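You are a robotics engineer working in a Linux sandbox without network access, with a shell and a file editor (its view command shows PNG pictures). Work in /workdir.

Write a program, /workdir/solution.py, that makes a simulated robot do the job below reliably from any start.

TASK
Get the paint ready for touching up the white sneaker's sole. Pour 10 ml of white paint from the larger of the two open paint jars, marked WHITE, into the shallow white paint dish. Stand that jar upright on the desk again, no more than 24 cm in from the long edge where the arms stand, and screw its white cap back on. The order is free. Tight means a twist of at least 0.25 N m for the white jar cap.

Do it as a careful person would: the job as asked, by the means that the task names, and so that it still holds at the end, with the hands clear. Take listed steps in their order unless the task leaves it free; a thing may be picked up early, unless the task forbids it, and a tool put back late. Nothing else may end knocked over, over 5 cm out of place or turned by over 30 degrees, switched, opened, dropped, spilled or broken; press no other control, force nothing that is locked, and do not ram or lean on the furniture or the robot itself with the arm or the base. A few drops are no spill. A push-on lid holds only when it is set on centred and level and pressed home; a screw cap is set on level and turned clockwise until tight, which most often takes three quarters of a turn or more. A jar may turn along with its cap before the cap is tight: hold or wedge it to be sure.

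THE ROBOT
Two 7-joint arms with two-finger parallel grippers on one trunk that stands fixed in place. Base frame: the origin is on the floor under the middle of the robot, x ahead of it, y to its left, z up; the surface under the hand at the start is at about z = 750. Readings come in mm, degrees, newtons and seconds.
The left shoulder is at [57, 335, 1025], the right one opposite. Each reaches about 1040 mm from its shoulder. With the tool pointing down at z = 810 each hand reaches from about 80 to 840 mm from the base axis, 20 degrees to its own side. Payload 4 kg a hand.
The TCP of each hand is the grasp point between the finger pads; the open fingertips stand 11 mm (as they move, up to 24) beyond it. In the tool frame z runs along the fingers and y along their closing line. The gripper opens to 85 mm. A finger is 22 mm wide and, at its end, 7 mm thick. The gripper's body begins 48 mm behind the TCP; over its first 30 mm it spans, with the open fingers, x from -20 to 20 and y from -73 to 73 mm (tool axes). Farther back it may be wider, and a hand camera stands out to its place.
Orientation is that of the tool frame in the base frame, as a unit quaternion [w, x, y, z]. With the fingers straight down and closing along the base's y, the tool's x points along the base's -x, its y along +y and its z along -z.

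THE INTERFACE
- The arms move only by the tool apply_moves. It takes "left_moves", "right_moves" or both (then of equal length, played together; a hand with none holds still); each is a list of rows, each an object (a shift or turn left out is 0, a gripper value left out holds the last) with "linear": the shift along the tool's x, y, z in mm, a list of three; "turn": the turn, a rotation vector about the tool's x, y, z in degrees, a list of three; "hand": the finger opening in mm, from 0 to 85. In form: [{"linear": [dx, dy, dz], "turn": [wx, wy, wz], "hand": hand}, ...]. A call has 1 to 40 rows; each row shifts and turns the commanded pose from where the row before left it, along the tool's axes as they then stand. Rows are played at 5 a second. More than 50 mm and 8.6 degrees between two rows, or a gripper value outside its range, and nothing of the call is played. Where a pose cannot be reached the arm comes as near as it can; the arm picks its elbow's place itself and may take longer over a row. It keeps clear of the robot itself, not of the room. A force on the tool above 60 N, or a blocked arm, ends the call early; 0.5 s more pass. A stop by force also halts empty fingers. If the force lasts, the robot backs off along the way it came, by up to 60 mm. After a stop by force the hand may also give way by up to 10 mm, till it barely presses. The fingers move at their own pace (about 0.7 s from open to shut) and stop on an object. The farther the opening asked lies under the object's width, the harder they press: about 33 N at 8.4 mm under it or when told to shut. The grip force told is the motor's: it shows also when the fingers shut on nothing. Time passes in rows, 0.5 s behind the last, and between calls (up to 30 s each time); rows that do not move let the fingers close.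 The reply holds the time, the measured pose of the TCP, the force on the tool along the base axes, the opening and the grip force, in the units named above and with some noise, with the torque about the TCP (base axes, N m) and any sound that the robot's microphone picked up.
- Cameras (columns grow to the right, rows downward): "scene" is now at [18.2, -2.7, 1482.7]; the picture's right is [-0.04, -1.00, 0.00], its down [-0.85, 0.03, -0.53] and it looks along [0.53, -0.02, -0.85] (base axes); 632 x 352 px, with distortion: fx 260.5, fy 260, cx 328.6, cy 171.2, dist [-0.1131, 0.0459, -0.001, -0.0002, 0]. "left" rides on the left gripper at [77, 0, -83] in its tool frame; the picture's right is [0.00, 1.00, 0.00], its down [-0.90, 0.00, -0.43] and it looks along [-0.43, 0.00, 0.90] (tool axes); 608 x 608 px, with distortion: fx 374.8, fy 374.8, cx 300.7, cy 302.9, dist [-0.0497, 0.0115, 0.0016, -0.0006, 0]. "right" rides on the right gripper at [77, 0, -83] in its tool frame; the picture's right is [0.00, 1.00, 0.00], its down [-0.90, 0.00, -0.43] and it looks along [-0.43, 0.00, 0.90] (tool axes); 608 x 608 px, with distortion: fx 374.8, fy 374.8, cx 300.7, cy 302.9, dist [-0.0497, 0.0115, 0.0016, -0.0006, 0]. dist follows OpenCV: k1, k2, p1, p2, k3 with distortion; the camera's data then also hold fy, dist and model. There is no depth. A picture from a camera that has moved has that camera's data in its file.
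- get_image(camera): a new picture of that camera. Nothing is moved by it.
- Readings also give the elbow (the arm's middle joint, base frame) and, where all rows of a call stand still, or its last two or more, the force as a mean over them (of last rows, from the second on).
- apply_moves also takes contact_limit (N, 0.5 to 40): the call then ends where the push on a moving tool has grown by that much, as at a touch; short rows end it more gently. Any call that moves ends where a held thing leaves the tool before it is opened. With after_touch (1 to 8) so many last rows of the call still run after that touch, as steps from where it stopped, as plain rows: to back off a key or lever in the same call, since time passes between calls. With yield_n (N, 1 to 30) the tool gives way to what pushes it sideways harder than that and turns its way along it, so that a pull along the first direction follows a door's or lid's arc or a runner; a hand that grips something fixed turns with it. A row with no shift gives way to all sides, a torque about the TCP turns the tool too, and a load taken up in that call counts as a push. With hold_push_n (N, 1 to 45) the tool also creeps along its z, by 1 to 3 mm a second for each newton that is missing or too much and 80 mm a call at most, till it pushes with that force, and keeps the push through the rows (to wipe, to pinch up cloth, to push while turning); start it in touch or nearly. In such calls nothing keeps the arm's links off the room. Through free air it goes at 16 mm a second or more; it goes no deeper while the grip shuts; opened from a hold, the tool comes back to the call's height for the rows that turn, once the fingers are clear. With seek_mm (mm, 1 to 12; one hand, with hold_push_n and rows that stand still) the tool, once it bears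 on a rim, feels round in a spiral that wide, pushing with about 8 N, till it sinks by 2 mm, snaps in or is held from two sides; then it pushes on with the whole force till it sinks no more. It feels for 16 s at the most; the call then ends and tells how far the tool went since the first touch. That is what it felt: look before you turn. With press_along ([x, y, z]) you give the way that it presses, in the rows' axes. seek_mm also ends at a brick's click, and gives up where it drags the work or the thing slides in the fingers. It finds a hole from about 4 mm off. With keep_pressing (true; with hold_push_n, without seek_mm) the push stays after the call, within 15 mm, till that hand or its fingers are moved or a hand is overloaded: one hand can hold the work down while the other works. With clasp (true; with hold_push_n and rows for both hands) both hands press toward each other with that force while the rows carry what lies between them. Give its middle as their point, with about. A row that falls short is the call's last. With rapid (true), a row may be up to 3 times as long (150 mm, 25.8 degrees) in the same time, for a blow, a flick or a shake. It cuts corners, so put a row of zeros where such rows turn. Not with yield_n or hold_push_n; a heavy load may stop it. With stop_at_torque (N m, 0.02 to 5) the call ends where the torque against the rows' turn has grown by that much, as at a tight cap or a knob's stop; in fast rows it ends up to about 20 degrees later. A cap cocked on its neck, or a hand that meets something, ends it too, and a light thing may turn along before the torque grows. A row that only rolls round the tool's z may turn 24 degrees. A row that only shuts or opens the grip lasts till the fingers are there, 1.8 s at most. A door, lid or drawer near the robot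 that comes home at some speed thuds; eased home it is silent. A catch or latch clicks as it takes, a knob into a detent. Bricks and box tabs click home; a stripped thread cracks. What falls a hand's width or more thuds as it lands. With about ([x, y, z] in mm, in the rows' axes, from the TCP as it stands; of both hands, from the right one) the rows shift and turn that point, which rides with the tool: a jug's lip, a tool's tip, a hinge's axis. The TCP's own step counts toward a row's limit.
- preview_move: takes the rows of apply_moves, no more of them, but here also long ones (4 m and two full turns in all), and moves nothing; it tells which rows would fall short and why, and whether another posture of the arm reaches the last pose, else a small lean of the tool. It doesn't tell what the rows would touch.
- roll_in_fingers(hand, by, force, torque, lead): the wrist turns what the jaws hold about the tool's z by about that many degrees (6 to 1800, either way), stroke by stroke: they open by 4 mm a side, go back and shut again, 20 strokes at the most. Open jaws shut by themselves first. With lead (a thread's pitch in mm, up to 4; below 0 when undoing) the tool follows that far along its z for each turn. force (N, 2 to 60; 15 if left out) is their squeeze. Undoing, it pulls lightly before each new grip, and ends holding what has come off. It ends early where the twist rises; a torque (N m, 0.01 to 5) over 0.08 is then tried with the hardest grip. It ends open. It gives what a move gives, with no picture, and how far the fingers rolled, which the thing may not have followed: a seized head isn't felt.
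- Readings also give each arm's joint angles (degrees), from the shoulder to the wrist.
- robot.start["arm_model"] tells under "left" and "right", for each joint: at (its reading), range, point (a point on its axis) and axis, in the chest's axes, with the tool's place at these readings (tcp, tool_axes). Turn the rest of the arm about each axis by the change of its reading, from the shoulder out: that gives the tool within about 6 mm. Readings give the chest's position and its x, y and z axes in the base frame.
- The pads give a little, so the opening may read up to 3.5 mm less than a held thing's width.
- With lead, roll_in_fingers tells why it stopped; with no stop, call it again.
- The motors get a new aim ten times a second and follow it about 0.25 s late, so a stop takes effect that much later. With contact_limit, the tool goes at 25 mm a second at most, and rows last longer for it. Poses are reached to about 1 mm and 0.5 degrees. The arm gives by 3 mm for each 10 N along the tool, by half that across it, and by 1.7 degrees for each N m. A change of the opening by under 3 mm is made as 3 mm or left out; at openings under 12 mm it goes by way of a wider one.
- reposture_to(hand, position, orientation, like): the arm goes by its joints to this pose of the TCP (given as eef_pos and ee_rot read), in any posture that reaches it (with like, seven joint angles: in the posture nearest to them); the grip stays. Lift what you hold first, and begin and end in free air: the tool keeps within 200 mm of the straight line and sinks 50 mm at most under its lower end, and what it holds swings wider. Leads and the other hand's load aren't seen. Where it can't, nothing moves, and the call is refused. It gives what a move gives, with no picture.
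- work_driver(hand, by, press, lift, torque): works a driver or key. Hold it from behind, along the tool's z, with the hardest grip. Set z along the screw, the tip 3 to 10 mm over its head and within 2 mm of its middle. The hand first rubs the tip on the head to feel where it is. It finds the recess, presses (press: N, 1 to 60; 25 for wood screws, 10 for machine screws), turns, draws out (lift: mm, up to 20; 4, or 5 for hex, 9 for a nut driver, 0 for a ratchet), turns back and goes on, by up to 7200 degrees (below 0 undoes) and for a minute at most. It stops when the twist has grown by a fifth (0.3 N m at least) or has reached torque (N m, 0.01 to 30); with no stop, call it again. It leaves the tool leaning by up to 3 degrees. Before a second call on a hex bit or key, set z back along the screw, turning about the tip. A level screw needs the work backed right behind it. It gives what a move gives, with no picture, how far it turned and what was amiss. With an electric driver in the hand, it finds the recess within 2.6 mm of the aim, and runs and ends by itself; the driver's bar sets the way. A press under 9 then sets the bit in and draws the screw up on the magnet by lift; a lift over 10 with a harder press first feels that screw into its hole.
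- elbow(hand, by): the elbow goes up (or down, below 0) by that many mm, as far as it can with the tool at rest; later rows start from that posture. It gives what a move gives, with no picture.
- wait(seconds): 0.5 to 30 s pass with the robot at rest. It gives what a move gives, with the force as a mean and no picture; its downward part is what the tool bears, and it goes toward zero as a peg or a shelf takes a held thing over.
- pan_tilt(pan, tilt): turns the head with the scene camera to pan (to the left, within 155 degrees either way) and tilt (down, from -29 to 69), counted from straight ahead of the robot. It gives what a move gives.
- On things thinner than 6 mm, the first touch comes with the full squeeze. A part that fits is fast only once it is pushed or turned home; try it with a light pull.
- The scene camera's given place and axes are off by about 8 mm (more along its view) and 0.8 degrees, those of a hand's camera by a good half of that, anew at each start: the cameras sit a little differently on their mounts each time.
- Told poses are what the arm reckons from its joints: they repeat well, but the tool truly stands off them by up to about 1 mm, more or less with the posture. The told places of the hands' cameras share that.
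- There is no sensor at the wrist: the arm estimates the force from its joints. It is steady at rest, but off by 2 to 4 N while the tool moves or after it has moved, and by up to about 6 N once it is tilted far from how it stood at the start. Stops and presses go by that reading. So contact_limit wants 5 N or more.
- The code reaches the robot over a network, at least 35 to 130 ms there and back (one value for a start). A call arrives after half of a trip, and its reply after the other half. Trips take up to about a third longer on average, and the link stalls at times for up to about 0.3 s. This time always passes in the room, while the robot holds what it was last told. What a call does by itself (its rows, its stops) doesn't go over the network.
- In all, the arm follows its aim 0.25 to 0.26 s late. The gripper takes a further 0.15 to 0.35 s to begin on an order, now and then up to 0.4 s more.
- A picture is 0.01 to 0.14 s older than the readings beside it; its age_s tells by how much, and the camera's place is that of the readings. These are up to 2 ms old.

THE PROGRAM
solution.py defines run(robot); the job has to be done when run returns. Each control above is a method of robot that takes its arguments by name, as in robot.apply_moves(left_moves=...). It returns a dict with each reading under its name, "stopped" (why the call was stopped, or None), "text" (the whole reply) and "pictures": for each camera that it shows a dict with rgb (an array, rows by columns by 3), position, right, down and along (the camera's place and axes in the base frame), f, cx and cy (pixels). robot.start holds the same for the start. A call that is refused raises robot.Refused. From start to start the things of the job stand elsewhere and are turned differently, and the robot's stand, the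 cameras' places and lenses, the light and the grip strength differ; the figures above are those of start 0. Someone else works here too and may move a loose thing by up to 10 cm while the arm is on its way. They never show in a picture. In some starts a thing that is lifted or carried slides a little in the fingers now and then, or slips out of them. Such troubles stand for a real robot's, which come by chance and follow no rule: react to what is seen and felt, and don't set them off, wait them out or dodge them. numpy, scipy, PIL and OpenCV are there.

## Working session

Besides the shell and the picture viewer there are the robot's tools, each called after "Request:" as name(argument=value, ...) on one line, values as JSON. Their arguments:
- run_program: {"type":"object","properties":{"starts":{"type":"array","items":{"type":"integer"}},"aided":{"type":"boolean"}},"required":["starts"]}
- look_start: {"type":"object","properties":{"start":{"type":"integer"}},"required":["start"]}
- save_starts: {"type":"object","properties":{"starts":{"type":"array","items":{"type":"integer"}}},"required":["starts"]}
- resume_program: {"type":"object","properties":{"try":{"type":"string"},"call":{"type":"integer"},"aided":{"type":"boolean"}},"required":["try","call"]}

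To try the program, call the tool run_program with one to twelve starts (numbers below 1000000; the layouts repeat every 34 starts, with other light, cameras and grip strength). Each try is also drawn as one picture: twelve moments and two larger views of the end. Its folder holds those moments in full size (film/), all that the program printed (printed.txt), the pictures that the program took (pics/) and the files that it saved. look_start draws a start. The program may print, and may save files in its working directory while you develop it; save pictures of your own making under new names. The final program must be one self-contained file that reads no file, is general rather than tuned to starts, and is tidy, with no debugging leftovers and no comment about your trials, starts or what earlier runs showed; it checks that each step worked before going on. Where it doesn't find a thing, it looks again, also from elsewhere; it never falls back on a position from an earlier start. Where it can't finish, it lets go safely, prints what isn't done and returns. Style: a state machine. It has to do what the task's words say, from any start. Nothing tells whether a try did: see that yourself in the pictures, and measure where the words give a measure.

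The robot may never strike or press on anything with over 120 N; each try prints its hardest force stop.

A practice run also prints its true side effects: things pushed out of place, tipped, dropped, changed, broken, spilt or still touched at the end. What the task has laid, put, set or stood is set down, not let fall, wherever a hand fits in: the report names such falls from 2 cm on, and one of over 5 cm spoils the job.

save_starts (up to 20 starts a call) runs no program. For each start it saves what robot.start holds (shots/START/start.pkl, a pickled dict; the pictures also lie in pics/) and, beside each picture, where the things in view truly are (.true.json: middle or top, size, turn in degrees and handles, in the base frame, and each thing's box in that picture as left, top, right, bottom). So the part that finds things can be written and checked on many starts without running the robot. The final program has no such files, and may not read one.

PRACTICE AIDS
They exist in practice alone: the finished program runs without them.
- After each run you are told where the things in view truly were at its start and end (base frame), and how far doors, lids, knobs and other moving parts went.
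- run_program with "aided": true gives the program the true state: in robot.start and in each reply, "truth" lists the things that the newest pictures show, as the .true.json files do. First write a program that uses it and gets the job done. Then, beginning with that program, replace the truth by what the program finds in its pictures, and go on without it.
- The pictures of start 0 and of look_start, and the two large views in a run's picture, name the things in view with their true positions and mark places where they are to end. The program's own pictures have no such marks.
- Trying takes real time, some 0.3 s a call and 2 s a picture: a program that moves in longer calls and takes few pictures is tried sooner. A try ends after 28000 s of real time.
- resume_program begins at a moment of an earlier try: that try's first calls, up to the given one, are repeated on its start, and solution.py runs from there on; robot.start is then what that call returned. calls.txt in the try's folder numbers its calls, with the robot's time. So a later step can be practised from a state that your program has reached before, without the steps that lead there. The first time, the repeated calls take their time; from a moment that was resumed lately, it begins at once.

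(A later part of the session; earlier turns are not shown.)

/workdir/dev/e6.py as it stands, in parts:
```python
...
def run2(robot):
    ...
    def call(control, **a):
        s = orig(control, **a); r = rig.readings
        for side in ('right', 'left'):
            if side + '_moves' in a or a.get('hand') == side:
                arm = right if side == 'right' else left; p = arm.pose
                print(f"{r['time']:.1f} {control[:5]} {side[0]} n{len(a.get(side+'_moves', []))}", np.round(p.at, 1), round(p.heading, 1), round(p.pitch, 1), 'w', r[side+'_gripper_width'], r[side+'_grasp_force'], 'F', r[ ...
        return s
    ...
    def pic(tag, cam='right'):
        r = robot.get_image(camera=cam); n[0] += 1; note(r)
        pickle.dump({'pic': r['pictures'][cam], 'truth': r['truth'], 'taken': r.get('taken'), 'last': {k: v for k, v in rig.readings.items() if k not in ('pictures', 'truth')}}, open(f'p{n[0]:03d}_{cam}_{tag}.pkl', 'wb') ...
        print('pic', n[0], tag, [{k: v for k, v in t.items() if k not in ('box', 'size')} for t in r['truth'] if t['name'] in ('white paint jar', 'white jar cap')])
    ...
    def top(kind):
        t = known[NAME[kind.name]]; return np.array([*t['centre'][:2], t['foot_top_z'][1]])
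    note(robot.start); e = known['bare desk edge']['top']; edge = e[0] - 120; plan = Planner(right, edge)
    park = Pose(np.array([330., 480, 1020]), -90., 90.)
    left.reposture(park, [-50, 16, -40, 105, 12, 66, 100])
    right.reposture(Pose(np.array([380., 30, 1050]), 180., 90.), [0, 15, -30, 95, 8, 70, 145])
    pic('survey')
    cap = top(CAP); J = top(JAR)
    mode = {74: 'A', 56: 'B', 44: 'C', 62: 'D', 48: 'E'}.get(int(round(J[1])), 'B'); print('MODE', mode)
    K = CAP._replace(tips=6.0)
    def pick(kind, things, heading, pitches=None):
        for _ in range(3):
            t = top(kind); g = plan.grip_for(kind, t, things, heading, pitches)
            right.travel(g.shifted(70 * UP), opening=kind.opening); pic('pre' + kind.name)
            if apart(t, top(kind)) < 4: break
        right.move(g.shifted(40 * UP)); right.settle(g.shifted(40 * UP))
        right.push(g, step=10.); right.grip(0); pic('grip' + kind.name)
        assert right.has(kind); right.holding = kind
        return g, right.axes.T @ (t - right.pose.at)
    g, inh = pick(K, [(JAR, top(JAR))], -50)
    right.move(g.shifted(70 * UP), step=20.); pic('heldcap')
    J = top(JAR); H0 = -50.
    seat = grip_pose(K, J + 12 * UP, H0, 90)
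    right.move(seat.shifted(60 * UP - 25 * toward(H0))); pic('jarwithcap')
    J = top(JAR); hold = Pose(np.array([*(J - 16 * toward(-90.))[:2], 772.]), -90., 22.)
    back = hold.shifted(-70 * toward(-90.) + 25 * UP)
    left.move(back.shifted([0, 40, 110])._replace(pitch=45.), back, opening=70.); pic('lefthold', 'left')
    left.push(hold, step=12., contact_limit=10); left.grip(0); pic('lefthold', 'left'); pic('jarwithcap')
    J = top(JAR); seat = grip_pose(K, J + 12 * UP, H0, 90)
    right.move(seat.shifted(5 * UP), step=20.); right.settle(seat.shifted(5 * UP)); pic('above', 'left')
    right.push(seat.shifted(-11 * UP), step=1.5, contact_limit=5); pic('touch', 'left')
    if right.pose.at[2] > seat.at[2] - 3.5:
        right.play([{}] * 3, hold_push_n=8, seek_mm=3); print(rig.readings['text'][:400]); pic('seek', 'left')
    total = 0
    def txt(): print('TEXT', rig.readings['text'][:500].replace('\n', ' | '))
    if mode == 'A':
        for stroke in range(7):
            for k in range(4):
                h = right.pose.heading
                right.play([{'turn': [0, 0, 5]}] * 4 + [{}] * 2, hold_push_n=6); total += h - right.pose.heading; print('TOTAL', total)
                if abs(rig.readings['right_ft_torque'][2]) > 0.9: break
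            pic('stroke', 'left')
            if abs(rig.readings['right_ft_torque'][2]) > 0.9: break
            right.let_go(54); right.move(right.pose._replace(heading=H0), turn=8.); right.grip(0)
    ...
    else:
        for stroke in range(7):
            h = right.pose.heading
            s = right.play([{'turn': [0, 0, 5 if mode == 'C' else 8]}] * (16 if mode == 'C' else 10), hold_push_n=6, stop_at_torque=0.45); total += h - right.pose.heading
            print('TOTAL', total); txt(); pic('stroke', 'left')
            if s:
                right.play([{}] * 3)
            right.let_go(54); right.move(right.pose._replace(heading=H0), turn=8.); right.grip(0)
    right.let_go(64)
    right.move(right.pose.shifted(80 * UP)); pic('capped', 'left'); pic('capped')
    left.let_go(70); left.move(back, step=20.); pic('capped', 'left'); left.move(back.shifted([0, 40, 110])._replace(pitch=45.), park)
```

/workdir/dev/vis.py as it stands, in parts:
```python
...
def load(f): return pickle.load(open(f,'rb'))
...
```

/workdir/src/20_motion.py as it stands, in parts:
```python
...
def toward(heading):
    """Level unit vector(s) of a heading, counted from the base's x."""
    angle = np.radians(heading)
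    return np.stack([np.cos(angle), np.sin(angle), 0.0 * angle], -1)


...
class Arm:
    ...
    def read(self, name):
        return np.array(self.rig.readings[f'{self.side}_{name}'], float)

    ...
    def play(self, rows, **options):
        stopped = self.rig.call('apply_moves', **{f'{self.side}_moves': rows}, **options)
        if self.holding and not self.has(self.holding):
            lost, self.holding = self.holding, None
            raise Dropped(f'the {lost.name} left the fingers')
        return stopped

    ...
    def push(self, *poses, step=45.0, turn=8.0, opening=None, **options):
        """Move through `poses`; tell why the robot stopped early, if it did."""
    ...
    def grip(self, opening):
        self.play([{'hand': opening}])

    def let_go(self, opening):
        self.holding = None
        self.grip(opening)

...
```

View /workdir/runs/011_start13/film.png

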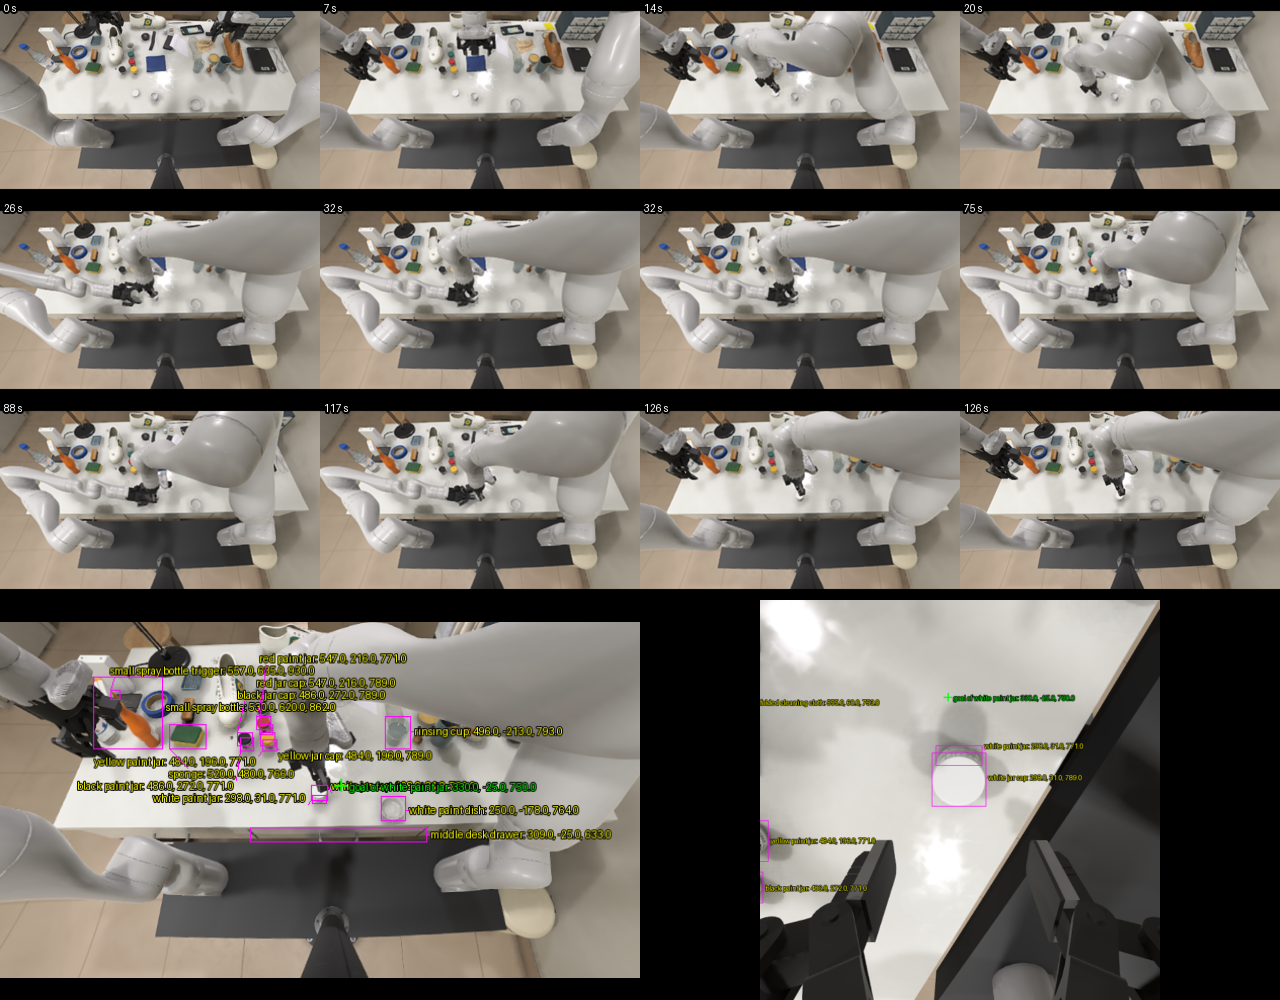

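```bash
cd /workdir && python - <<'EOF'
import json
for t in json.load(open('shots/13/pics/000_scene.true.json'))['things']:
    if t['name'] in ('bare desk edge','kitchen scale','white paint jar'): print(t)
EOF
python - <<'EOF'
import re
s=open('/workdir/dev/e6.py').read()
s=s.replace("mode = {74: 'A', 56: 'B', 44: 'C', 62: 'D', 48: 'E'}.get(int(round(J[1])), 'B')","mode, D = {62: ('A', 12), 163: ('C', 12), 74: ('B', 12), 172: ('E', 8), 43: ('A', 8)}.get(int(round(J[1])), ('B', 12))")
s=s.replace("J - 16 * toward(-90.)","J - D * toward(-90.)").replace("H0 = -50.","H0 = -55.").replace("tips=6.0","tips=6.5")
s=s.replace("left.push(hold, step=12., contact_limit=10)","left.push(hold, step=12., contact_limit=12)")
a=s.index("    if mode == 'A':"); b=s.index("    right.let_go(64)")
s=s[:a]+'''    def turn(by, each, tail=0, **o):
        before = right.axes
        s = right.play([{'turn': [0, 0, each]}] * int(round(by / each)) + [{}] * tail, **o)
        return s, Rotation.from_matrix(before.T @ right.axes).as_rotvec(degrees=True)[2]
    def back_(by):
        right.let_go(54); right.play([{'turn': [0, 0, -by / 4]}] * 4); right.grip(0)
    def twist():
        r = rig.readings; out = []
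        for side in ('left', 'right'):
            arm = (np.array(r[side + '_eef_pos']) - r['right_eef_pos']) / 1000
            out.append(round(r[side + '_ft_torque'][2] + np.cross(arm, r[side + '_ft_force'])[2], 2))
        return out
    if mode == 'A':
        for stroke in range(4):
            s, d = turn(60, 6, hold_push_n=6); total += d; print('TOTAL', total, twist()); back_(d); print('   free', twist())
        for k in range(16):
            s, d = turn(4, 2, 2); total += d; print('TOTAL', total, twist()); pic('stroke', 'left')
        right.let_go(54); print('   free', twist())
    elif mode == 'B':
        right.holding = None
        for k in range(7):
            s = rig.call('roll_in_fingers', hand='right', by=70, force=15, torque=0.4, lead=2.7); pic('stroke', 'left'); print(twist(), {k: v for k, v in rig.readings.items() if not k.startswith(('left', 'right', 'truth', 'text', 'pic', 'chest'))})
            if s: break
    else:
        for stroke in range(7):
            print('   before', twist())
            s, d = turn(70, 3.5 if mode == 'C' else 7, hold_push_n=6, stop_at_torque=0.45); total += d
            print('TOTAL', total, twist()); pic('stroke', 'left')
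            if s:
                right.play([{}] * 3); print('   still', twist())
                right.let_go(54); print('   free', twist()); pic('stroke', 'left'); break
            back_(d)
'''+s[b:]
s=s.replace("'LT', r['left_ft_torque'],","'LT', r['left_ft_torque'], 'LF', r['left_ft_force'],")
open('/workdir/dev/e7.py','w').write(s)
EOF
cat src/10_head.py src/20_motion.py dev/e7.py > solution.py
```

```text
{'name': 'white paint jar', 'centre': [298.0, 62.0, 771.0], 'size': [42.0, 42.0, 42.0], 'yaw': -163.0, 'tilt': 0, 'foot_top_z': [750.0, 792.0], 'box': [297, 161, 313, 179]}
{'name': 'bare desk edge', 'top': [330.0, -25.0, 750.0], 'size': [240.0, 1720.0], 'yaw': 180.0}
```

Request:
run_program(starts=[13,1,26,27,0], aided=true)

```text
start 13: the program ran to its end; ended at 98 s after 83 calls; force stops 0; side effects: none; picture: runs/012_start13/film.png
truly, at the start (base frame, mm): white paint jar middle [298.0, 62.0, 771.0], turned -163.0 degrees; white paint dish middle [250.0, -178.0, 764.0], turned 70.0 degrees; bare desk edge top [330.0, -25.0, 750.0], turned 180.0 degrees; yellow paint brush middle [484.0, -369.0, 837.0], turned -178.0 degrees; red paint brush middle [484.0, -382.0, 838.0], turned 179.0 degrees; rinsing cup middle [496.0, -213.0, 793.0], turned 180.0 degrees; wax dauber middle [492.0, -292.0, 785.0], turned 180.0 degrees; brush pot middle [505.0, -375.0, 800.0], turned 180.0 degrees; black jar cap middle [486.0, 272.0, 789.0], turned -90.0 degrees; yellow jar cap middle [484.0, 196.0, 789.0], turned -90.0 degrees; red jar cap middle [547.0, 216.0, 789.0], turned -90.0 degrees; green jar cap middle [610.0, 228.0, 789.0], turned -90.0 degrees; black paint jar middle [486.0, 272.0, 771.0], turned -90.0 degrees; yellow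 paint jar middle [484.0, 196.0, 771.0], turned -90.0 degrees; open wax tin middle [590.0, -345.0, 760.0], turned 180.0 degrees; red paint jar middle [547.0, 216.0, 771.0], turned -90.0 degrees
truly, at the end (base frame, mm): white paint jar middle [298.0, 66.0, 771.0], turned -178.0 degrees; white paint dish middle [250.0, -178.0, 764.0], turned 70.0 degrees; bare desk edge top [330.0, -25.0, 750.0], turned 180.0 degrees; white jar cap middle [298.0, 66.0, 789.0], turned -114.0 degrees; yellow jar cap middle [484.0, 196.0, 789.0], turned -90.0 degrees; yellow paint jar middle [484.0, 196.0, 771.0], turned -90.0 degrees; middle desk drawer middle [309.0, -25.0, 633.0], slid to 0.0 (shut 0.0, open 220.0); small spray bottle trigger middle [557.0, 635.0, 930.0], turned to -0.0 degrees (shut 0.0, open 20.0); folded cleaning cloth middle [555.0, 60.0, 753.0], its own corners [[617.0, 130.0, 751.0], [610.0, 130.0, 753.0], [611.0, 126.0, 754.0], [615.0, 123.0, 756.0]], 27% lying open; black jar cap middle [486.0, 272.0, 789.0], turned -90.0 degrees; small spray bottle middle [530.0, 620.0, 862.0], turned -150.0 degrees; black paint jar middle [486.0, 272.0, 771.0], turned -90.0 degrees; red jar cap middle [547.0, 216.0, 789.0], turned -90.0 degrees; red paint jar middle [547.0, 216.0, 771.0], turned -90.0 degrees; sponge middle [520.0, 480.0, 766.0]; rinsing cup middle [496.0, -213.0, 793.0], turned 180.0 degrees
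truly, parts that move: small spray bottle trigger turns from 0 (shut) to 20 (open) degrees: -0 at the start, -0 to -0 on the way, -0 at the end; middle desk drawer slides from 0 (shut) to 220 (open) mm: 0 at the start, 0 to 0 on the way, 0 at the end
J [74, 39, 24, 103, -24, 43, -155] 
91.8 apply r n2 [297.9  62.6 887. ] 240.5 90.2 w 64.4 0.0 F [0.3, -0.8, 0.1] T [0.07, 0.04, -0.12] LT [0.16, -0.13, 0.07] LF [-1.0, -1.2, 2.3] J [79, 32, 30, 99, -18, 54, -162] 
pic 28 capped [{'name': 'white paint jar', 'centre': [298.0, 66.0, 771.0], 'yaw': -178.0, 'tilt': 0, 'foot_top_z': [750.0, 792.0]}, {'name': 'white jar cap', 'centre': [298.0, 66.0, 789.0], 'yaw': -114.0, 'tilt': 0, 'foot_top_z': [783.0, 795.0]}]
pic 29 capped [{'name': 'white paint jar', 'centre': [298.0, 66.0, 771.0], 'yaw': -178.0, 'tilt': 0, 'foot_top_z': [750.0, 792.0]}, {'name': 'white jar cap', 'centre': [298.0, 66.0, 789.0], 'yaw': -114.0, 'tilt': 0, 'foot_top_z': [783.0, 795.0]}]
93.3 apply l n1 [298.   75.  772.7] -89.8 22.2 w 70.4 0.0 F [-1.1, -0.8, 2.0] T [0.19, -0.11, 0.07] LT [0.19, -0.11, 0.07] LF [-1.1, -0.8, 2.0] J [-52, 98, -55, 138, -33, -7, 154] 
94.8 apply l n4 [297.7 144.3 796.7] -90.0 22.3 w 70.4 0.0 F [0.4, -1.5, -0.4] T [0.08, 0.06, -0.22] LT [0.08, 0.06, -0.22] LF [0.4, -1.5, -0.4] J [-60, 83, -48, 137, -31, 12, 153] 
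pic 30 capped [{'name': 'white paint jar', 'centre': [298.0, 66.0, 771.0], 'yaw': -178.0, 'tilt': 0, 'foot_top_z': [750.0, 792.0]}, {'name': 'white jar cap', 'centre': [298.0, 66.0, 789.0], 'yaw': -114.0, 'tilt': 0, 'foot_top_z': [783.0, 795.0]}]
97.6 apply l n10 [ 329.   479.6 1019.5] -90.1 89.4 w 70.4 0.0 F [0.0, 2.1, -1.0] T [-0.33, -0.05, 0.09] LT [-0.33, -0.05, 0.09] LF [0.0, 2.1, -1.0] J [-79, 5, -52, 108, 4, 68, 115]

start 1: the program ran to its end; ended at 84 s after 55 calls; force stops 0; side effects: none; picture: runs/012_start1/film.png
truly, at the start (base frame, mm): white paint jar middle [235.0, 163.0, 771.0], turned -111.0 degrees; white paint dish middle [320.0, -258.0, 764.0], turned -15.0 degrees; bare desk edge top [330.0, -75.0, 750.0], turned 180.0 degrees; black jar cap middle [486.0, 222.0, 789.0], turned -90.0 degrees; yellow jar cap middle [484.0, 146.0, 789.0], turned -90.0 degrees; red jar cap middle [547.0, 166.0, 789.0], turned -90.0 degrees; black paint jar middle [486.0, 222.0, 771.0], turned -90.0 degrees; green jar cap middle [610.0, 178.0, 789.0], turned -90.0 degrees; yellow paint jar middle [484.0, 146.0, 771.0], turned -90.0 degrees; red paint jar middle [547.0, 166.0, 771.0], turned -90.0 degrees; green paint jar middle [610.0, 178.0, 771.0], turned -90.0 degrees; rinsing cup middle [496.0, -263.0, 793.0], turned 180.0 degrees; left sunflower sneaker middle [690.0, 300.0, 801.0], turned -172.0 degrees; mixing cup middle [685.0, 188.0, 773.0], turned 180.0 degrees; sponge middle [520.0, 430.0, 766.0]; white jar cap middle [330.0, 130.0, 756.0], turned 180.0 degrees
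truly, at the end (base frame, mm): white paint jar middle [234.0, 163.0, 771.0], turned -110.0 degrees; white paint dish middle [320.0, -258.0, 764.0], turned -15.0 degrees; bare desk edge top [330.0, -75.0, 750.0], turned 180.0 degrees; white jar cap middle [234.0, 163.0, 789.0], turned -92.0 degrees; black jar cap middle [486.0, 222.0, 789.0], turned -90.0 degrees; yellow paint jar middle [484.0, 146.0, 771.0], turned -90.0 degrees; small spray bottle middle [530.0, 570.0, 862.0], turned -150.0 degrees; black paint jar middle [486.0, 222.0, 771.0], turned -90.0 degrees; sponge middle [520.0, 430.0, 766.0]; middle desk drawer middle [309.0, -75.0, 633.0], slid to 0.0 (shut 0.0, open 220.0); water bottle middle [530.0, 720.0, 856.0], turned 180.0 degrees; folded cleaning cloth middle [555.0, 10.0, 753.0], its own corners [[617.0, 80.0, 751.0], [610.0, 80.0, 753.0], [611.0, 76.0, 754.0], [615.0, 73.0, 756.0]], 27% lying open; left desk drawer middle [309.0, 485.0, 633.0], slid to 0.0 (shut 0.0, open 220.0); shoe brush middle [630.0, 450.0, 767.0], turned -175.0 degrees; masking tape middle [670.0, 580.0, 762.0], turned 180.0 degrees
truly, parts that move: left desk drawer slides from 0 (shut) to 220 (open) mm: 0 at the start, 0 to 0 on the way, 0 at the end; middle desk drawer slides from 0 (shut) to 220 (open) mm: 0 at the start, 0 to 0 on the way, 0 at the end
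.3, -1.9] J [76, 44, 9, 89, -8, 48, -172] 
79.0 apply r n2 [233.6 162.7 889.3] 251.9 90.2 w 64.0 0.1 F [0.6, 1.5, 0.5] T [-0.05, 0.16, -0.24] LT [-0.49, 0.18, 0.09] LF [1.2, 1.4, -2.1] J [83, 38, 21, 85, -15, 60, -166] 
pic 16 capped [{'name': 'white paint jar', 'centre': [234.0, 163.0, 771.0], 'yaw': -110.0, 'tilt': 0, 'foot_top_z': [750.0, 792.0]}, {'name': 'white jar cap', 'centre': [234.0, 163.0, 789.0], 'yaw': -93.0, 'tilt': 0, 'foot_top_z': [783.0, 795.0]}]
pic 17 capped [{'name': 'white paint jar', 'centre': [234.0, 163.0, 771.0], 'yaw': -110.0, 'tilt': 0, 'foot_top_z': [750.0, 792.0]}, {'name': 'white jar cap', 'centre': [234.0, 163.0, 789.0], 'yaw': -93.0, 'tilt': 0, 'foot_top_z': [783.0, 795.0]}]
80.5 apply l n1 [234.1 175.7 772.5] -90.8 22.3 w 70.8 0.1 F [1.3, 1.4, -2.4] T [-0.45, 0.21, 0.08] LT [-0.45, 0.21, 0.08] LF [1.3, 1.4, -2.4] J [-68, 85, -37, 141, -21, 14, 157] 
81.8 apply l n4 [234.4 245.8 797.5] -90.1 22.0 w 70.8 0.0 F [1.6, -0.3, 0.5] T [0.0, 0.09, -0.24] LT [0.0, 0.09, -0.24] LF [1.6, -0.3, 0.5] J [-77, 74, -35, 136, -11, 33, 149] 
pic 18 capped [{'name': 'white paint jar', 'centre': [234.0, 163.0, 771.0], 'yaw': -110.0, 'tilt': 0, 'foot_top_z': [750.0, 792.0]}, {'name': 'white jar cap', 'centre': [234.0, 163.0, 789.0], 'yaw': -92.0, 'tilt': 0, 'foot_top_z': [783.0, 795.0]}]
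84.3 apply l n9 [ 331.1  478.5 1020.2] -89.7 90.0 w 70.8 0.0 F [3.1, 0.0, -0.4] T [-0.18, 0.49, 0.12] LT [-0.18, 0.49, 0.12] LF [3.1, 0.0, -0.4] J [-88, 8, -66, 108, 8, 69, 110]

start 26: the program ran to its end; ended at 109 s after 43 calls; force stops 0; side effects: none; picture: runs/012_start26/film.png
truly, at the start (base frame, mm): white paint jar middle [305.0, 74.0, 771.0], turned 170.0 degrees; white paint dish middle [401.0, -9.0, 764.0], turned -103.0 degrees; bare desk edge top [380.0, -75.0, 750.0], turned 180.0 degrees; black jar cap middle [536.0, 222.0, 789.0], turned -90.0 degrees; black paint jar middle [536.0, 222.0, 771.0], turned -90.0 degrees; yellow jar cap middle [534.0, 146.0, 789.0], turned -90.0 degrees; red jar cap middle [597.0, 166.0, 789.0], turned -90.0 degrees; yellow paint jar middle [534.0, 146.0, 771.0], turned -90.0 degrees; red paint jar middle [597.0, 166.0, 771.0], turned -90.0 degrees; rinsing cup middle [546.0, -263.0, 793.0], turned 180.0 degrees; white jar cap middle [380.0, 130.0, 756.0], turned 180.0 degrees; sponge middle [570.0, 430.0, 766.0]; green jar cap middle [660.0, 178.0, 789.0], turned -90.0 degrees; green paint jar middle [660.0, 178.0, 771.0], turned -90.0 degrees; folded cleaning cloth middle [605.0, 10.0, 753.0], its own corners [[667.0, 80.0, 751.0], [660.0, 80.0, 753.0], [661.0, 76.0, 754.0], [665.0, 73.0, 756.0]], 27% lying open; small spray bottle middle [580.0, 570.0, 862.0], turned -150.0 degrees
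truly, at the end (base frame, mm): white paint jar middle [304.0, 74.0, 771.0], turned 164.0 degrees; white paint dish middle [401.0, -9.0, 764.0], turned -103.0 degrees; bare desk edge top [380.0, -75.0, 750.0], turned 180.0 degrees; white jar cap middle [304.0, 74.0, 789.0], turned -180.0 degrees; yellow jar cap middle [534.0, 146.0, 789.0], turned -90.0 degrees; yellow paint jar middle [534.0, 146.0, 771.0], turned -90.0 degrees; black jar cap middle [536.0, 222.0, 789.0], turned -90.0 degrees; black paint jar middle [536.0, 222.0, 771.0], turned -90.0 degrees; middle desk drawer middle [359.0, -75.0, 633.0], slid to 0.0 (shut 0.0, open 220.0); small spray bottle middle [580.0, 570.0, 862.0], turned -150.0 degrees; red jar cap middle [597.0, 166.0, 789.0], turned -90.0 degrees; red paint jar middle [597.0, 166.0, 771.0], turned -90.0 degrees; folded cleaning cloth middle [605.0, 10.0, 753.0], its own corners [[667.0, 80.0, 751.0], [660.0, 80.0, 753.0], [661.0, 76.0, 754.0], [665.0, 73.0, 756.0]], 27% lying open; sponge middle [570.0, 430.0, 766.0]; left desk drawer middle [359.0, 485.0, 633.0], slid to 0.0 (shut 0.0, open 220.0); water bottle middle [580.0, 720.0, 856.0], turned 180.0 degrees
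truly, parts that move: left desk drawer slides from 0 (shut) to 220 (open) mm: 0 at the start, 0 to 0 on the way, 0 at the end; middle desk drawer slides from 0 (shut) to 220 (open) mm: 0 at the start, 0 to 0 on the way, 0 at the end
, 100, -25, 46, -124] 
103.1 apply r n2 [303.9  74.  894.1] -87.7 90.1 w 63.2 0.1 F [1.5, 0.6, -1.6] T [-0.11, 0.18, -0.11] LT [-0.58, 0.02, -0.23] LF [-0.2, 3.0, -1.2] J [80, 33, 32, 96, -20, 57, -128] 
pic 15 capped [{'name': 'white paint jar', 'centre': [304.0, 74.0, 771.0], 'yaw': 164.0, 'tilt': 0, 'foot_top_z': [750.0, 792.0]}, {'name': 'white jar cap', 'centre': [304.0, 74.0, 789.0], 'yaw': -180.0, 'tilt': 0, 'foot_top_z': [783.0, 795.0]}]
pic 16 capped [{'name': 'white paint jar', 'centre': [304.0, 74.0, 771.0], 'yaw': 164.0, 'tilt': 0, 'foot_top_z': [750.0, 792.0]}, {'name': 'white jar cap', 'centre': [304.0, 74.0, 789.0], 'yaw': -180.0, 'tilt': 0, 'foot_top_z': [783.0, 795.0]}]
104.5 apply l n1 [304.2  85.9 772.6] -90.4 22.0 w 70.4 0.1 F [-0.4, 2.9, -2.3] T [-0.55, 0.02, -0.22] LT [-0.55, 0.02, -0.22] LF [-0.4, 2.9, -2.3] J [-53, 95, -53, 136, -33, -1, 154] 
105.8 apply l n4 [304.7 156.4 797.3] -90.1 22.1 w 70.4 0.0 F [-0.9, 1.2, -2.2] T [-0.64, -0.16, -0.17] LT [-0.64, -0.16, -0.17] LF [-0.9, 1.2, -2.2] J [-60, 81, -46, 135, -29, 17, 152] 
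pic 17 capped [{'name': 'white paint jar', 'centre': [304.0, 74.0, 771.0], 'yaw': 164.0, 'tilt': 0, 'foot_top_z': [750.0, 792.0]}, {'name': 'white jar cap', 'centre': [304.0, 74.0, 789.0], 'yaw': -180.0, 'tilt': 0, 'foot_top_z': [783.0, 795.0]}]
108.7 apply l n10 [ 332.1  478.9 1019.3] -89.8 89.7 w 70.4 0.1 F [-0.7, -1.1, -0.9] T [0.21, -0.33, -0.04] LT [0.21, -0.33, -0.04] LF [-0.7, -1.1, -0.9] J [-68, 5, -41, 108, 3, 68, 115]

start 27: the program ran to its end; ended at 83 s after 53 calls; force stops 0; side effects: none; picture: runs/012_start27/film.png
truly, at the start (base frame, mm): white paint jar middle [256.0, 172.0, 771.0], turned 58.0 degrees; white paint dish middle [250.0, -92.0, 764.0], turned -55.0 degrees; bare desk edge top [330.0, -25.0, 750.0], turned -180.0 degrees; small spray bottle trigger middle [557.0, 635.0, 930.0], turned to -0.0 degrees (shut 0.0, open 20.0); small spray bottle middle [530.0, 620.0, 862.0], turned -150.0 degrees; sponge middle [520.0, 480.0, 766.0]; black jar cap middle [486.0, 272.0, 789.0], turned -90.0 degrees; shoe brush middle [630.0, 500.0, 767.0], turned -175.0 degrees; black paint jar middle [486.0, 272.0, 771.0], turned -90.0 degrees; red jar cap middle [547.0, 216.0, 789.0], turned -90.0 degrees; rinsing cup middle [496.0, -213.0, 793.0], turned 180.0 degrees; left sunflower sneaker middle [689.0, 350.0, 801.0], turned -172.0 degrees; yellow jar cap middle [484.0, 196.0, 789.0], turned -90.0 degrees; green jar cap middle [610.0, 228.0, 789.0], turned -90.0 degrees; lid middle [530.0, 770.0, 960.0], turned 180.0 degrees; red paint jar middle [547.0, 216.0, 771.0], turned -90.0 degrees
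truly, at the end (base frame, mm): white paint jar middle [257.0, 175.0, 771.0], turned 56.0 degrees; white paint dish middle [250.0, -92.0, 764.0], turned -55.0 degrees; bare desk edge top [330.0, -25.0, 750.0], turned -180.0 degrees; white jar cap middle [257.0, 175.0, 789.0], turned -122.0 degrees; yellow jar cap middle [484.0, 196.0, 789.0], turned -90.0 degrees; yellow paint jar middle [484.0, 196.0, 771.0], turned -90.0 degrees; small spray bottle trigger middle [557.0, 635.0, 930.0], turned to -0.0 degrees (shut 0.0, open 20.0); small spray bottle middle [530.0, 620.0, 862.0], turned -150.0 degrees; sponge middle [520.0, 480.0, 766.0]; red paint jar middle [547.0, 216.0, 771.0], turned -90.0 degrees; middle desk drawer middle [309.0, -25.0, 633.0], slid to 0.0 (shut 0.0, open 220.0); folded cleaning cloth middle [555.0, 60.0, 753.0], its own corners [[617.0, 130.0, 751.0], [610.0, 131.0, 753.0], [611.0, 127.0, 754.0], [615.0, 123.0, 756.0]], 27% lying open; left desk drawer middle [309.0, 535.0, 633.0], slid to 0.0 (shut 0.0, open 220.0); water bottle middle [530.0, 770.0, 856.0], turned -180.0 degrees
truly, parts that move: small spray bottle trigger turns from 0 (shut) to 20 (open) degrees: -0 at the start, -0 to -0 on the way, -0 at the end; middle desk drawer slides from 0 (shut) to 220 (open) mm: 0 at the start, 0 to 0 on the way, 0 at the end; left desk drawer slides from 0 (shut) to 220 (open) mm: 0 at the start, 0 to 0 on the way, 0 at the end
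 2.3] J [80, 46, 19, 86, -17, 51, -176] 
76.8 apply r n2 [254.  171.2 888.8] 239.7 90.1 w 64.0 0.1 F [-0.4, 0.9, -0.7] T [-0.15, 0.25, -0.04] LT [0.13, -0.26, 0.35] LF [-3.8, -0.1, 1.5] J [88, 42, 35, 82, -25, 64, -170] 
pic 16 capped [{'name': 'white paint jar', 'centre': [257.0, 175.0, 771.0], 'yaw': 56.0, 'tilt': 1, 'foot_top_z': [750.0, 793.0]}, {'name': 'white jar cap', 'centre': [257.0, 175.0, 789.0], 'yaw': -122.0, 'tilt': 1, 'foot_top_z': [783.0, 796.0]}]
pic 17 capped [{'name': 'white paint jar', 'centre': [257.0, 175.0, 771.0], 'yaw': 56.0, 'tilt': 1, 'foot_top_z': [750.0, 793.0]}, {'name': 'white jar cap', 'centre': [257.0, 175.0, 789.0], 'yaw': -122.0, 'tilt': 1, 'foot_top_z': [783.0, 796.0]}]
78.4 apply l n1 [256.3 182.5 772. ] -90.9 22.8 w 70.4 0.0 F [-3.8, 0.1, 1.4] T [0.12, -0.26, 0.37] LT [0.12, -0.26, 0.37] LF [-3.8, 0.1, 1.4] J [-66, 82, -37, 138, -26, 18, 160] 
79.8 apply l n4 [255.9 250.1 796.9] -90.1 22.0 w 70.4 0.1 F [-2.3, 0.5, 1.6] T [0.3, -0.32, 0.25] LT [0.3, -0.32, 0.25] LF [-2.3, 0.5, 1.6] J [-74, 73, -35, 133, -15, 35, 150] 
pic 18 capped [{'name': 'white paint jar', 'centre': [257.0, 175.0, 771.0], 'yaw': 56.0, 'tilt': 0, 'foot_top_z': [750.0, 792.0]}, {'name': 'white jar cap', 'centre': [257.0, 175.0, 789.0], 'yaw': -122.0, 'tilt': 0, 'foot_top_z': [783.0, 795.0]}]
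82.5 apply l n9 [ 328.9  480.  1020.4] -89.7 89.8 w 70.4 0.0 F [0.1, -2.0, -0.3] T [0.25, -0.08, 0.13] LT [0.25, -0.08, 0.13] LF [0.1, -2.0, -0.3] J [-86, 7, -61, 108, 6, 68, 113]

start 0: the program ran to its end; ended at 99 s after 82 calls; force stops 0; side effects: none; picture: runs/012_start0/film.png
truly, at the start (base frame, mm): white paint jar middle [301.0, 43.0, 771.0], turned -163.0 degrees; white paint dish middle [396.0, -76.0, 764.0], turned -131.0 degrees; bare desk edge top [380.0, -25.0, 750.0], turned 180.0 degrees; black jar cap middle [536.0, 272.0, 789.0], turned -90.0 degrees; yellow jar cap middle [534.0, 196.0, 789.0], turned -90.0 degrees; black paint jar middle [536.0, 272.0, 771.0], turned -90.0 degrees; red jar cap middle [597.0, 216.0, 789.0], turned -90.0 degrees; yellow paint jar middle [534.0, 196.0, 771.0], turned -90.0 degrees; red paint jar middle [597.0, 216.0, 771.0], turned -90.0 degrees; white jar cap middle [380.0, 180.0, 756.0], turned 180.0 degrees; green jar cap middle [660.0, 228.0, 789.0], turned -90.0 degrees; rinsing cup middle [546.0, -213.0, 793.0], turned 180.0 degrees; yellow paint brush middle [534.0, -369.0, 837.0], turned -178.0 degrees; red paint brush middle [534.0, -382.0, 838.0], turned 179.0 degrees; green paint jar middle [660.0, 228.0, 771.0], turned -90.0 degrees; wax dauber middle [542.0, -292.0, 785.0], turned 180.0 degrees
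truly, at the end (base frame, mm): white paint jar middle [301.0, 47.0, 771.0], turned 180.0 degrees; white paint dish middle [396.0, -76.0, 764.0], turned -131.0 degrees; bare desk edge top [380.0, -25.0, 750.0], turned 180.0 degrees; white jar cap middle [301.0, 47.0, 789.0], turned -117.0 degrees; middle desk drawer middle [359.0, -25.0, 633.0], slid to 0.0 (shut 0.0, open 220.0); yellow jar cap middle [534.0, 196.0, 789.0], turned -90.0 degrees; yellow paint jar middle [534.0, 196.0, 771.0], turned -90.0 degrees; small spray bottle middle [580.0, 620.0, 862.0], turned -150.0 degrees; folded cleaning cloth middle [605.0, 60.0, 753.0], its own corners [[667.0, 130.0, 751.0], [660.0, 130.0, 753.0], [661.0, 126.0, 754.0], [665.0, 123.0, 756.0]], 27% lying open; black jar cap middle [536.0, 272.0, 789.0], turned -90.0 degrees; sponge middle [570.0, 480.0, 766.0]; black paint jar middle [536.0, 272.0, 771.0], turned -90.0 degrees; red jar cap middle [597.0, 216.0, 789.0], turned -90.0 degrees; red paint jar middle [597.0, 216.0, 771.0], turned -90.0 degrees; rinsing cup middle [546.0, -213.0, 793.0], turned 180.0 degrees; left desk drawer middle [359.0, 535.0, 633.0], slid to 0.0 (shut 0.0, open 220.0)
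truly, parts that move: left desk drawer slides from 0 (shut) to 220 (open) mm: 0 at the start, 0 to 0 on the way, 0 at the end; middle desk drawer slides from 0 (shut) to 220 (open) mm: 0 at the start, 0 to 0 on the way, 0 at the end
6, 38, 28, 106, -26, 42, -152] 
92.7 apply r n2 [300.9  42.6 887.6] 239.1 90.1 w 64.0 0.1 F [1.4, -0.7, -1.5] T [0.03, 0.34, 0.08] LT [0.0, -0.09, 0.39] LF [-4.1, -2.7, 0.5] J [80, 31, 34, 102, -20, 54, -159] 
pic 27 capped [{'name': 'white paint jar', 'centre': [301.0, 47.0, 772.0], 'yaw': 180.0, 'tilt': 1, 'foot_top_z': [751.0, 793.0]}, {'name': 'white jar cap', 'centre': [301.0, 47.0, 790.0], 'yaw': -117.0, 'tilt': 1, 'foot_top_z': [784.0, 797.0]}]
pic 28 capped [{'name': 'white paint jar', 'centre': [301.0, 47.0, 772.0], 'yaw': 180.0, 'tilt': 1, 'foot_top_z': [751.0, 794.0]}, {'name': 'white jar cap', 'centre': [301.0, 47.0, 790.0], 'yaw': -117.0, 'tilt': 1, 'foot_top_z': [784.0, 797.0]}]
94.2 apply l n1 [301.2  51.9 772.3] -89.9 22.2 w 69.9 0.1 F [-4.0, -2.8, 0.5] T [0.04, -0.09, 0.44] LT [0.04, -0.09, 0.44] LF [-4.0, -2.8, 0.5] J [-48, 101, -58, 138, -31, -11, 151] 
95.6 apply l n4 [301.3 121.6 797.2] -89.7 22.2 w 70.5 0.0 F [-1.7, -3.6, 0.7] T [0.08, -0.23, 0.03] LT [0.08, -0.23, 0.03] LF [-1.7, -3.6, 0.7] J [-58, 87, -51, 138, -30, 6, 150] 
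pic 29 capped [{'name': 'white paint jar', 'centre': [301.0, 47.0, 771.0], 'yaw': 180.0, 'tilt': 0, 'foot_top_z': [750.0, 792.0]}, {'name': 'white jar cap', 'centre': [301.0, 47.0, 789.0], 'yaw': -117.0, 'tilt': 0, 'foot_top_z': [783.0, 795.0]}]
98.7 apply l n11 [ 330.5  479.2 1018.6] -90.2 89.4 w 70.5 0.1 F [-0.2, -1.2, -0.1] T [-0.09, -0.36, -0.02] LT [-0.09, -0.36, -0.02] LF [-0.2, -1.2, -0.1] J [-80, 6, -54, 108, 4, 68, 115]
```

```bash
cd /workdir/runs && cat > ../dev/p7.py <<'EOF'
import sys,re,ast
for s in sys.argv[1:]:
    print('==',s); out=[]
    for l in open(f'012_start{s}/printed.txt'):
        if l.startswith('pic') and ('stroke' in l or 'touch' in l):
            d=ast.literal_eval(l[l.index('['):]); j,c=d[0],d[1]
            if j['name']!='white paint jar': j,c=c,j
            out.append(f"   jar {j['centre'][:2]} {j['yaw']} rel {(c['yaw']-j['yaw'])%360} z {c['centre'][2]}\n")
        elif l.startswith(('TOTAL','   ','[')) and l.strip(): out.append(re.sub(r'np.float64|\(|\)|(?<=\.\d\d)\d+','',l.strip())[:230]+' ')
    print(''.join(out))
EOF
python ../dev/p7.py 13 0 1 27 26
```

```text
== 13
   jar [298.0, 61.0] -162.0 rel 332.0 z 798.0
TOTAL 59.93 [-0.05, 0.06] free [0.07, -0.13] TOTAL 119.97 [0.03, 0.11] free [-0.0, -0.06] TOTAL 180.05 [-0.02, -0.11] free [0.0, -0.07] TOTAL 239.62 [-0.06, 0.05] free [0.11, -0.1] TOTAL 243.58 [0.07, 0.07]    jar [297.0, 64.0] -163.0 rel 91.0 z 790.0
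TOTAL 247.18 [0.06, 0.11]    jar [297.0, 64.0] -164.0 rel 88.0 z 790.0
TOTAL 251.18 [0.0, 0.16]    jar [297.0, 64.0] -164.0 rel 84.0 z 790.0
TOTAL 255.06 [-0.07, 0.19]    jar [297.0, 64.0] -164.0 rel 80.0 z 790.0
TOTAL 259.00 [-0.11, 0.37]    jar [297.0, 64.0] -164.0 rel 76.0 z 790.0
TOTAL 262.83 [-0.09, 0.34]    jar [297.0, 64.0] -165.0 rel 73.0 z 790.0
TOTAL 266.89 [-0.17, 0.39]    jar [297.0, 64.0] -165.0 rel 69.0 z 790.0
TOTAL 270.87 [-0.27, 0.39]    jar [297.0, 64.0] -166.0 rel 66.0 z 790.0
TOTAL 274.76 [-0.42, 0.4]    jar [297.0, 64.0] -166.0 rel 63.0 z 789.0
TOTAL 278.41 [-0.46, 0.5]    jar [298.0, 64.0] -167.0 rel 63.0 z 789.0
TOTAL 282.71 [-0.41, 0.39]    jar [298.0, 64.0] -167.0 rel 63.0 z 789.0
TOTAL 286.04 [-0.75, 0.67]    jar [297.0, 64.0] -170.0 rel 63.0 z 789.0
TOTAL 290.12 [-0.86, 0.55]    jar [298.0, 64.0] -170.0 rel 63.0 z 789.0
TOTAL 293.82 [-0.98, 0.76]    jar [297.0, 64.0] -171.0 rel 63.0 z 789.0
TOTAL 298.01 [-0.92, 0.83]    jar [298.0, 64.0] -174.0 rel 62.0 z 789.0
TOTAL 302.59 [-0.66, 0.47]    jar [298.0, 65.0] -179.0 rel 63.0 z 789.0
free [0.08, -0.07] 
== 0
   jar [301.0, 43.0] -163.0 rel 333.0 z 792.0
TOTAL 59.88 [0.38, 0.12] free [0.3, 0.01] TOTAL 119.86 [0.22, 0.12] free [0.28, 0.05] TOTAL 178.91 [0.29, 0.13] free [0.36, 0.09] TOTAL 238.34 [0.41, 0.16] free [0.44, -0.08] TOTAL 241.93 [0.27, 0.2]    jar [300.0, 46.0] -163.0 rel 93.0 z 790.0
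TOTAL 245.78 [0.23, 0.28]    jar [300.0, 46.0] -164.0 rel 90.0 z 790.0
TOTAL 249.60 [0.14, 0.18]    jar [300.0, 47.0] -163.0 rel 86.0 z 789.0
TOTAL 253.22 [-0.03, 0.4]    jar [301.0, 47.0] -164.0 rel 83.0 z 790.0
TOTAL 257.30 [-0.07, 0.45]    jar [301.0, 47.0] -164.0 rel 82.0 z 790.0
TOTAL 261.13 [0.03, 0.42]    jar [301.0, 46.0] -164.0 rel 81.0 z 790.0
TOTAL 264.87 [-0.51, 0.71]    jar [301.0, 46.0] -164.0 rel 80.0 z 790.0
TOTAL 269.09 [-0.11, 0.47]    jar [301.0, 46.0] -164.0 rel 75.0 z 789.0
TOTAL 272.81 [-0.31, 0.55]    jar [301.0, 46.0] -164.0 rel 72.0 z 789.0
TOTAL 276.55 [-0.37, 0.64]    jar [302.0, 46.0] -165.0 rel 69.0 z 789.0
TOTAL 281.33 [-0.23, 0.43]    jar [302.0, 46.0] -165.0 rel 64.0 z 789.0
TOTAL 284.59 [-0.36, 0.59]    jar [302.0, 46.0] -167.0 rel 63.0 z 789.0
TOTAL 288.10 [-0.42, 0.87]    jar [302.0, 46.0] -170.0 rel 63.0 z 789.0
TOTAL 292.04 [-0.68, 0.93]    jar [302.0, 47.0] -173.0 rel 63.0 z 789.0
TOTAL 296.33 [-0.47, 0.78]    jar [302.0, 47.0] -177.0 rel 63.0 z 789.0
TOTAL 300.49 [-0.31, 0.64]    jar [302.0, 48.0] 179.0 rel 63.0 z 789.0
free [0.59, -0.08] 
== 1
   jar [234.0, 162.0] -110.0 rel 281.0 z 791.0
before [0.37, -0.04] TOTAL 70.04 [0.17, -0.01]    jar [234.0, 163.0] -110.0 rel 210.0 z 791.0
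before [0.22, -0.18] TOTAL 140.09 [0.07, -0.03]    jar [234.0, 163.0] -110.0 rel 140.0 z 790.0
before [-0.11, -0.25] TOTAL 210.14 [-0.23, 0.17]    jar [234.0, 163.0] -110.0 rel 70.0 z 790.0
before [0.11, -0.02] TOTAL 263.09 [0.12, -0.11]    jar [234.0, 162.0] -110.0 rel 18.0 z 789.0
still [0.11, -0.11] free [0.07, 0.01]    jar [234.0, 162.0] -110.0 rel 17.0 z 789.0

== 27
   jar [256.0, 172.0] 58.0 rel 92.0 z 791.0
before [0.26, 0.07] TOTAL 69.63 [0.2, 0.17]    jar [256.0, 172.0] 58.0 rel 22.0 z 791.0
before [0.03, 0.2] TOTAL 139.43 [-0.01, 0.22]    jar [256.0, 172.0] 58.0 rel 312.0 z 790.0
before [0.2, 0.06] TOTAL 208.86 [0.19, 0.08]    jar [258.0, 175.0] 58.0 rel 240.0 z 790.0
before [0.16, 0.09] TOTAL 273.58 [0.43, -0.03]    jar [257.0, 175.0] 57.0 rel 182.0 z 789.0
still [0.42, -0.02] free [0.25, 0.12]    jar [257.0, 175.0] 56.0 rel 182.0 z 790.0

== 26
   jar [304.0, 74.0] 169.0 rel 286.0 z 791.0
   jar [304.0, 74.0] 169.0 rel 217.0 z 791.0
[-0.36, 0.02] {'stopped': None, 'time': 40.8, 'head pan, tilt': [37.2, 61.3], 'fingers rolled': 70.0, 'strokes': 2}    jar [304.0, 74.0] 169.0 rel 147.0 z 790.0
[-0.42, -0.04] {'stopped': None, 'time': 56.1, 'head pan, tilt': [37.2, 61.3], 'fingers rolled': 70.0, 'strokes': 2}    jar [304.0, 74.0] 169.0 rel 77.0 z 790.0
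[-0.44, -0.13] {'stopped': None, 'time': 78.8, 'head pan, tilt': [37.2, 61.3], 'fingers rolled': 70.0, 'strokes': 2}    jar [304.0, 74.0] 164.0 rel 16.0 z 789.0
[-0.22, -0.07] {'stopped': 'the twist at the wrist rose to the torque asked for', 'time': 101.3, 'head pan, tilt': [37.2, 61.3], 'fingers rolled': 51.0, 'strokes': 3} 
```

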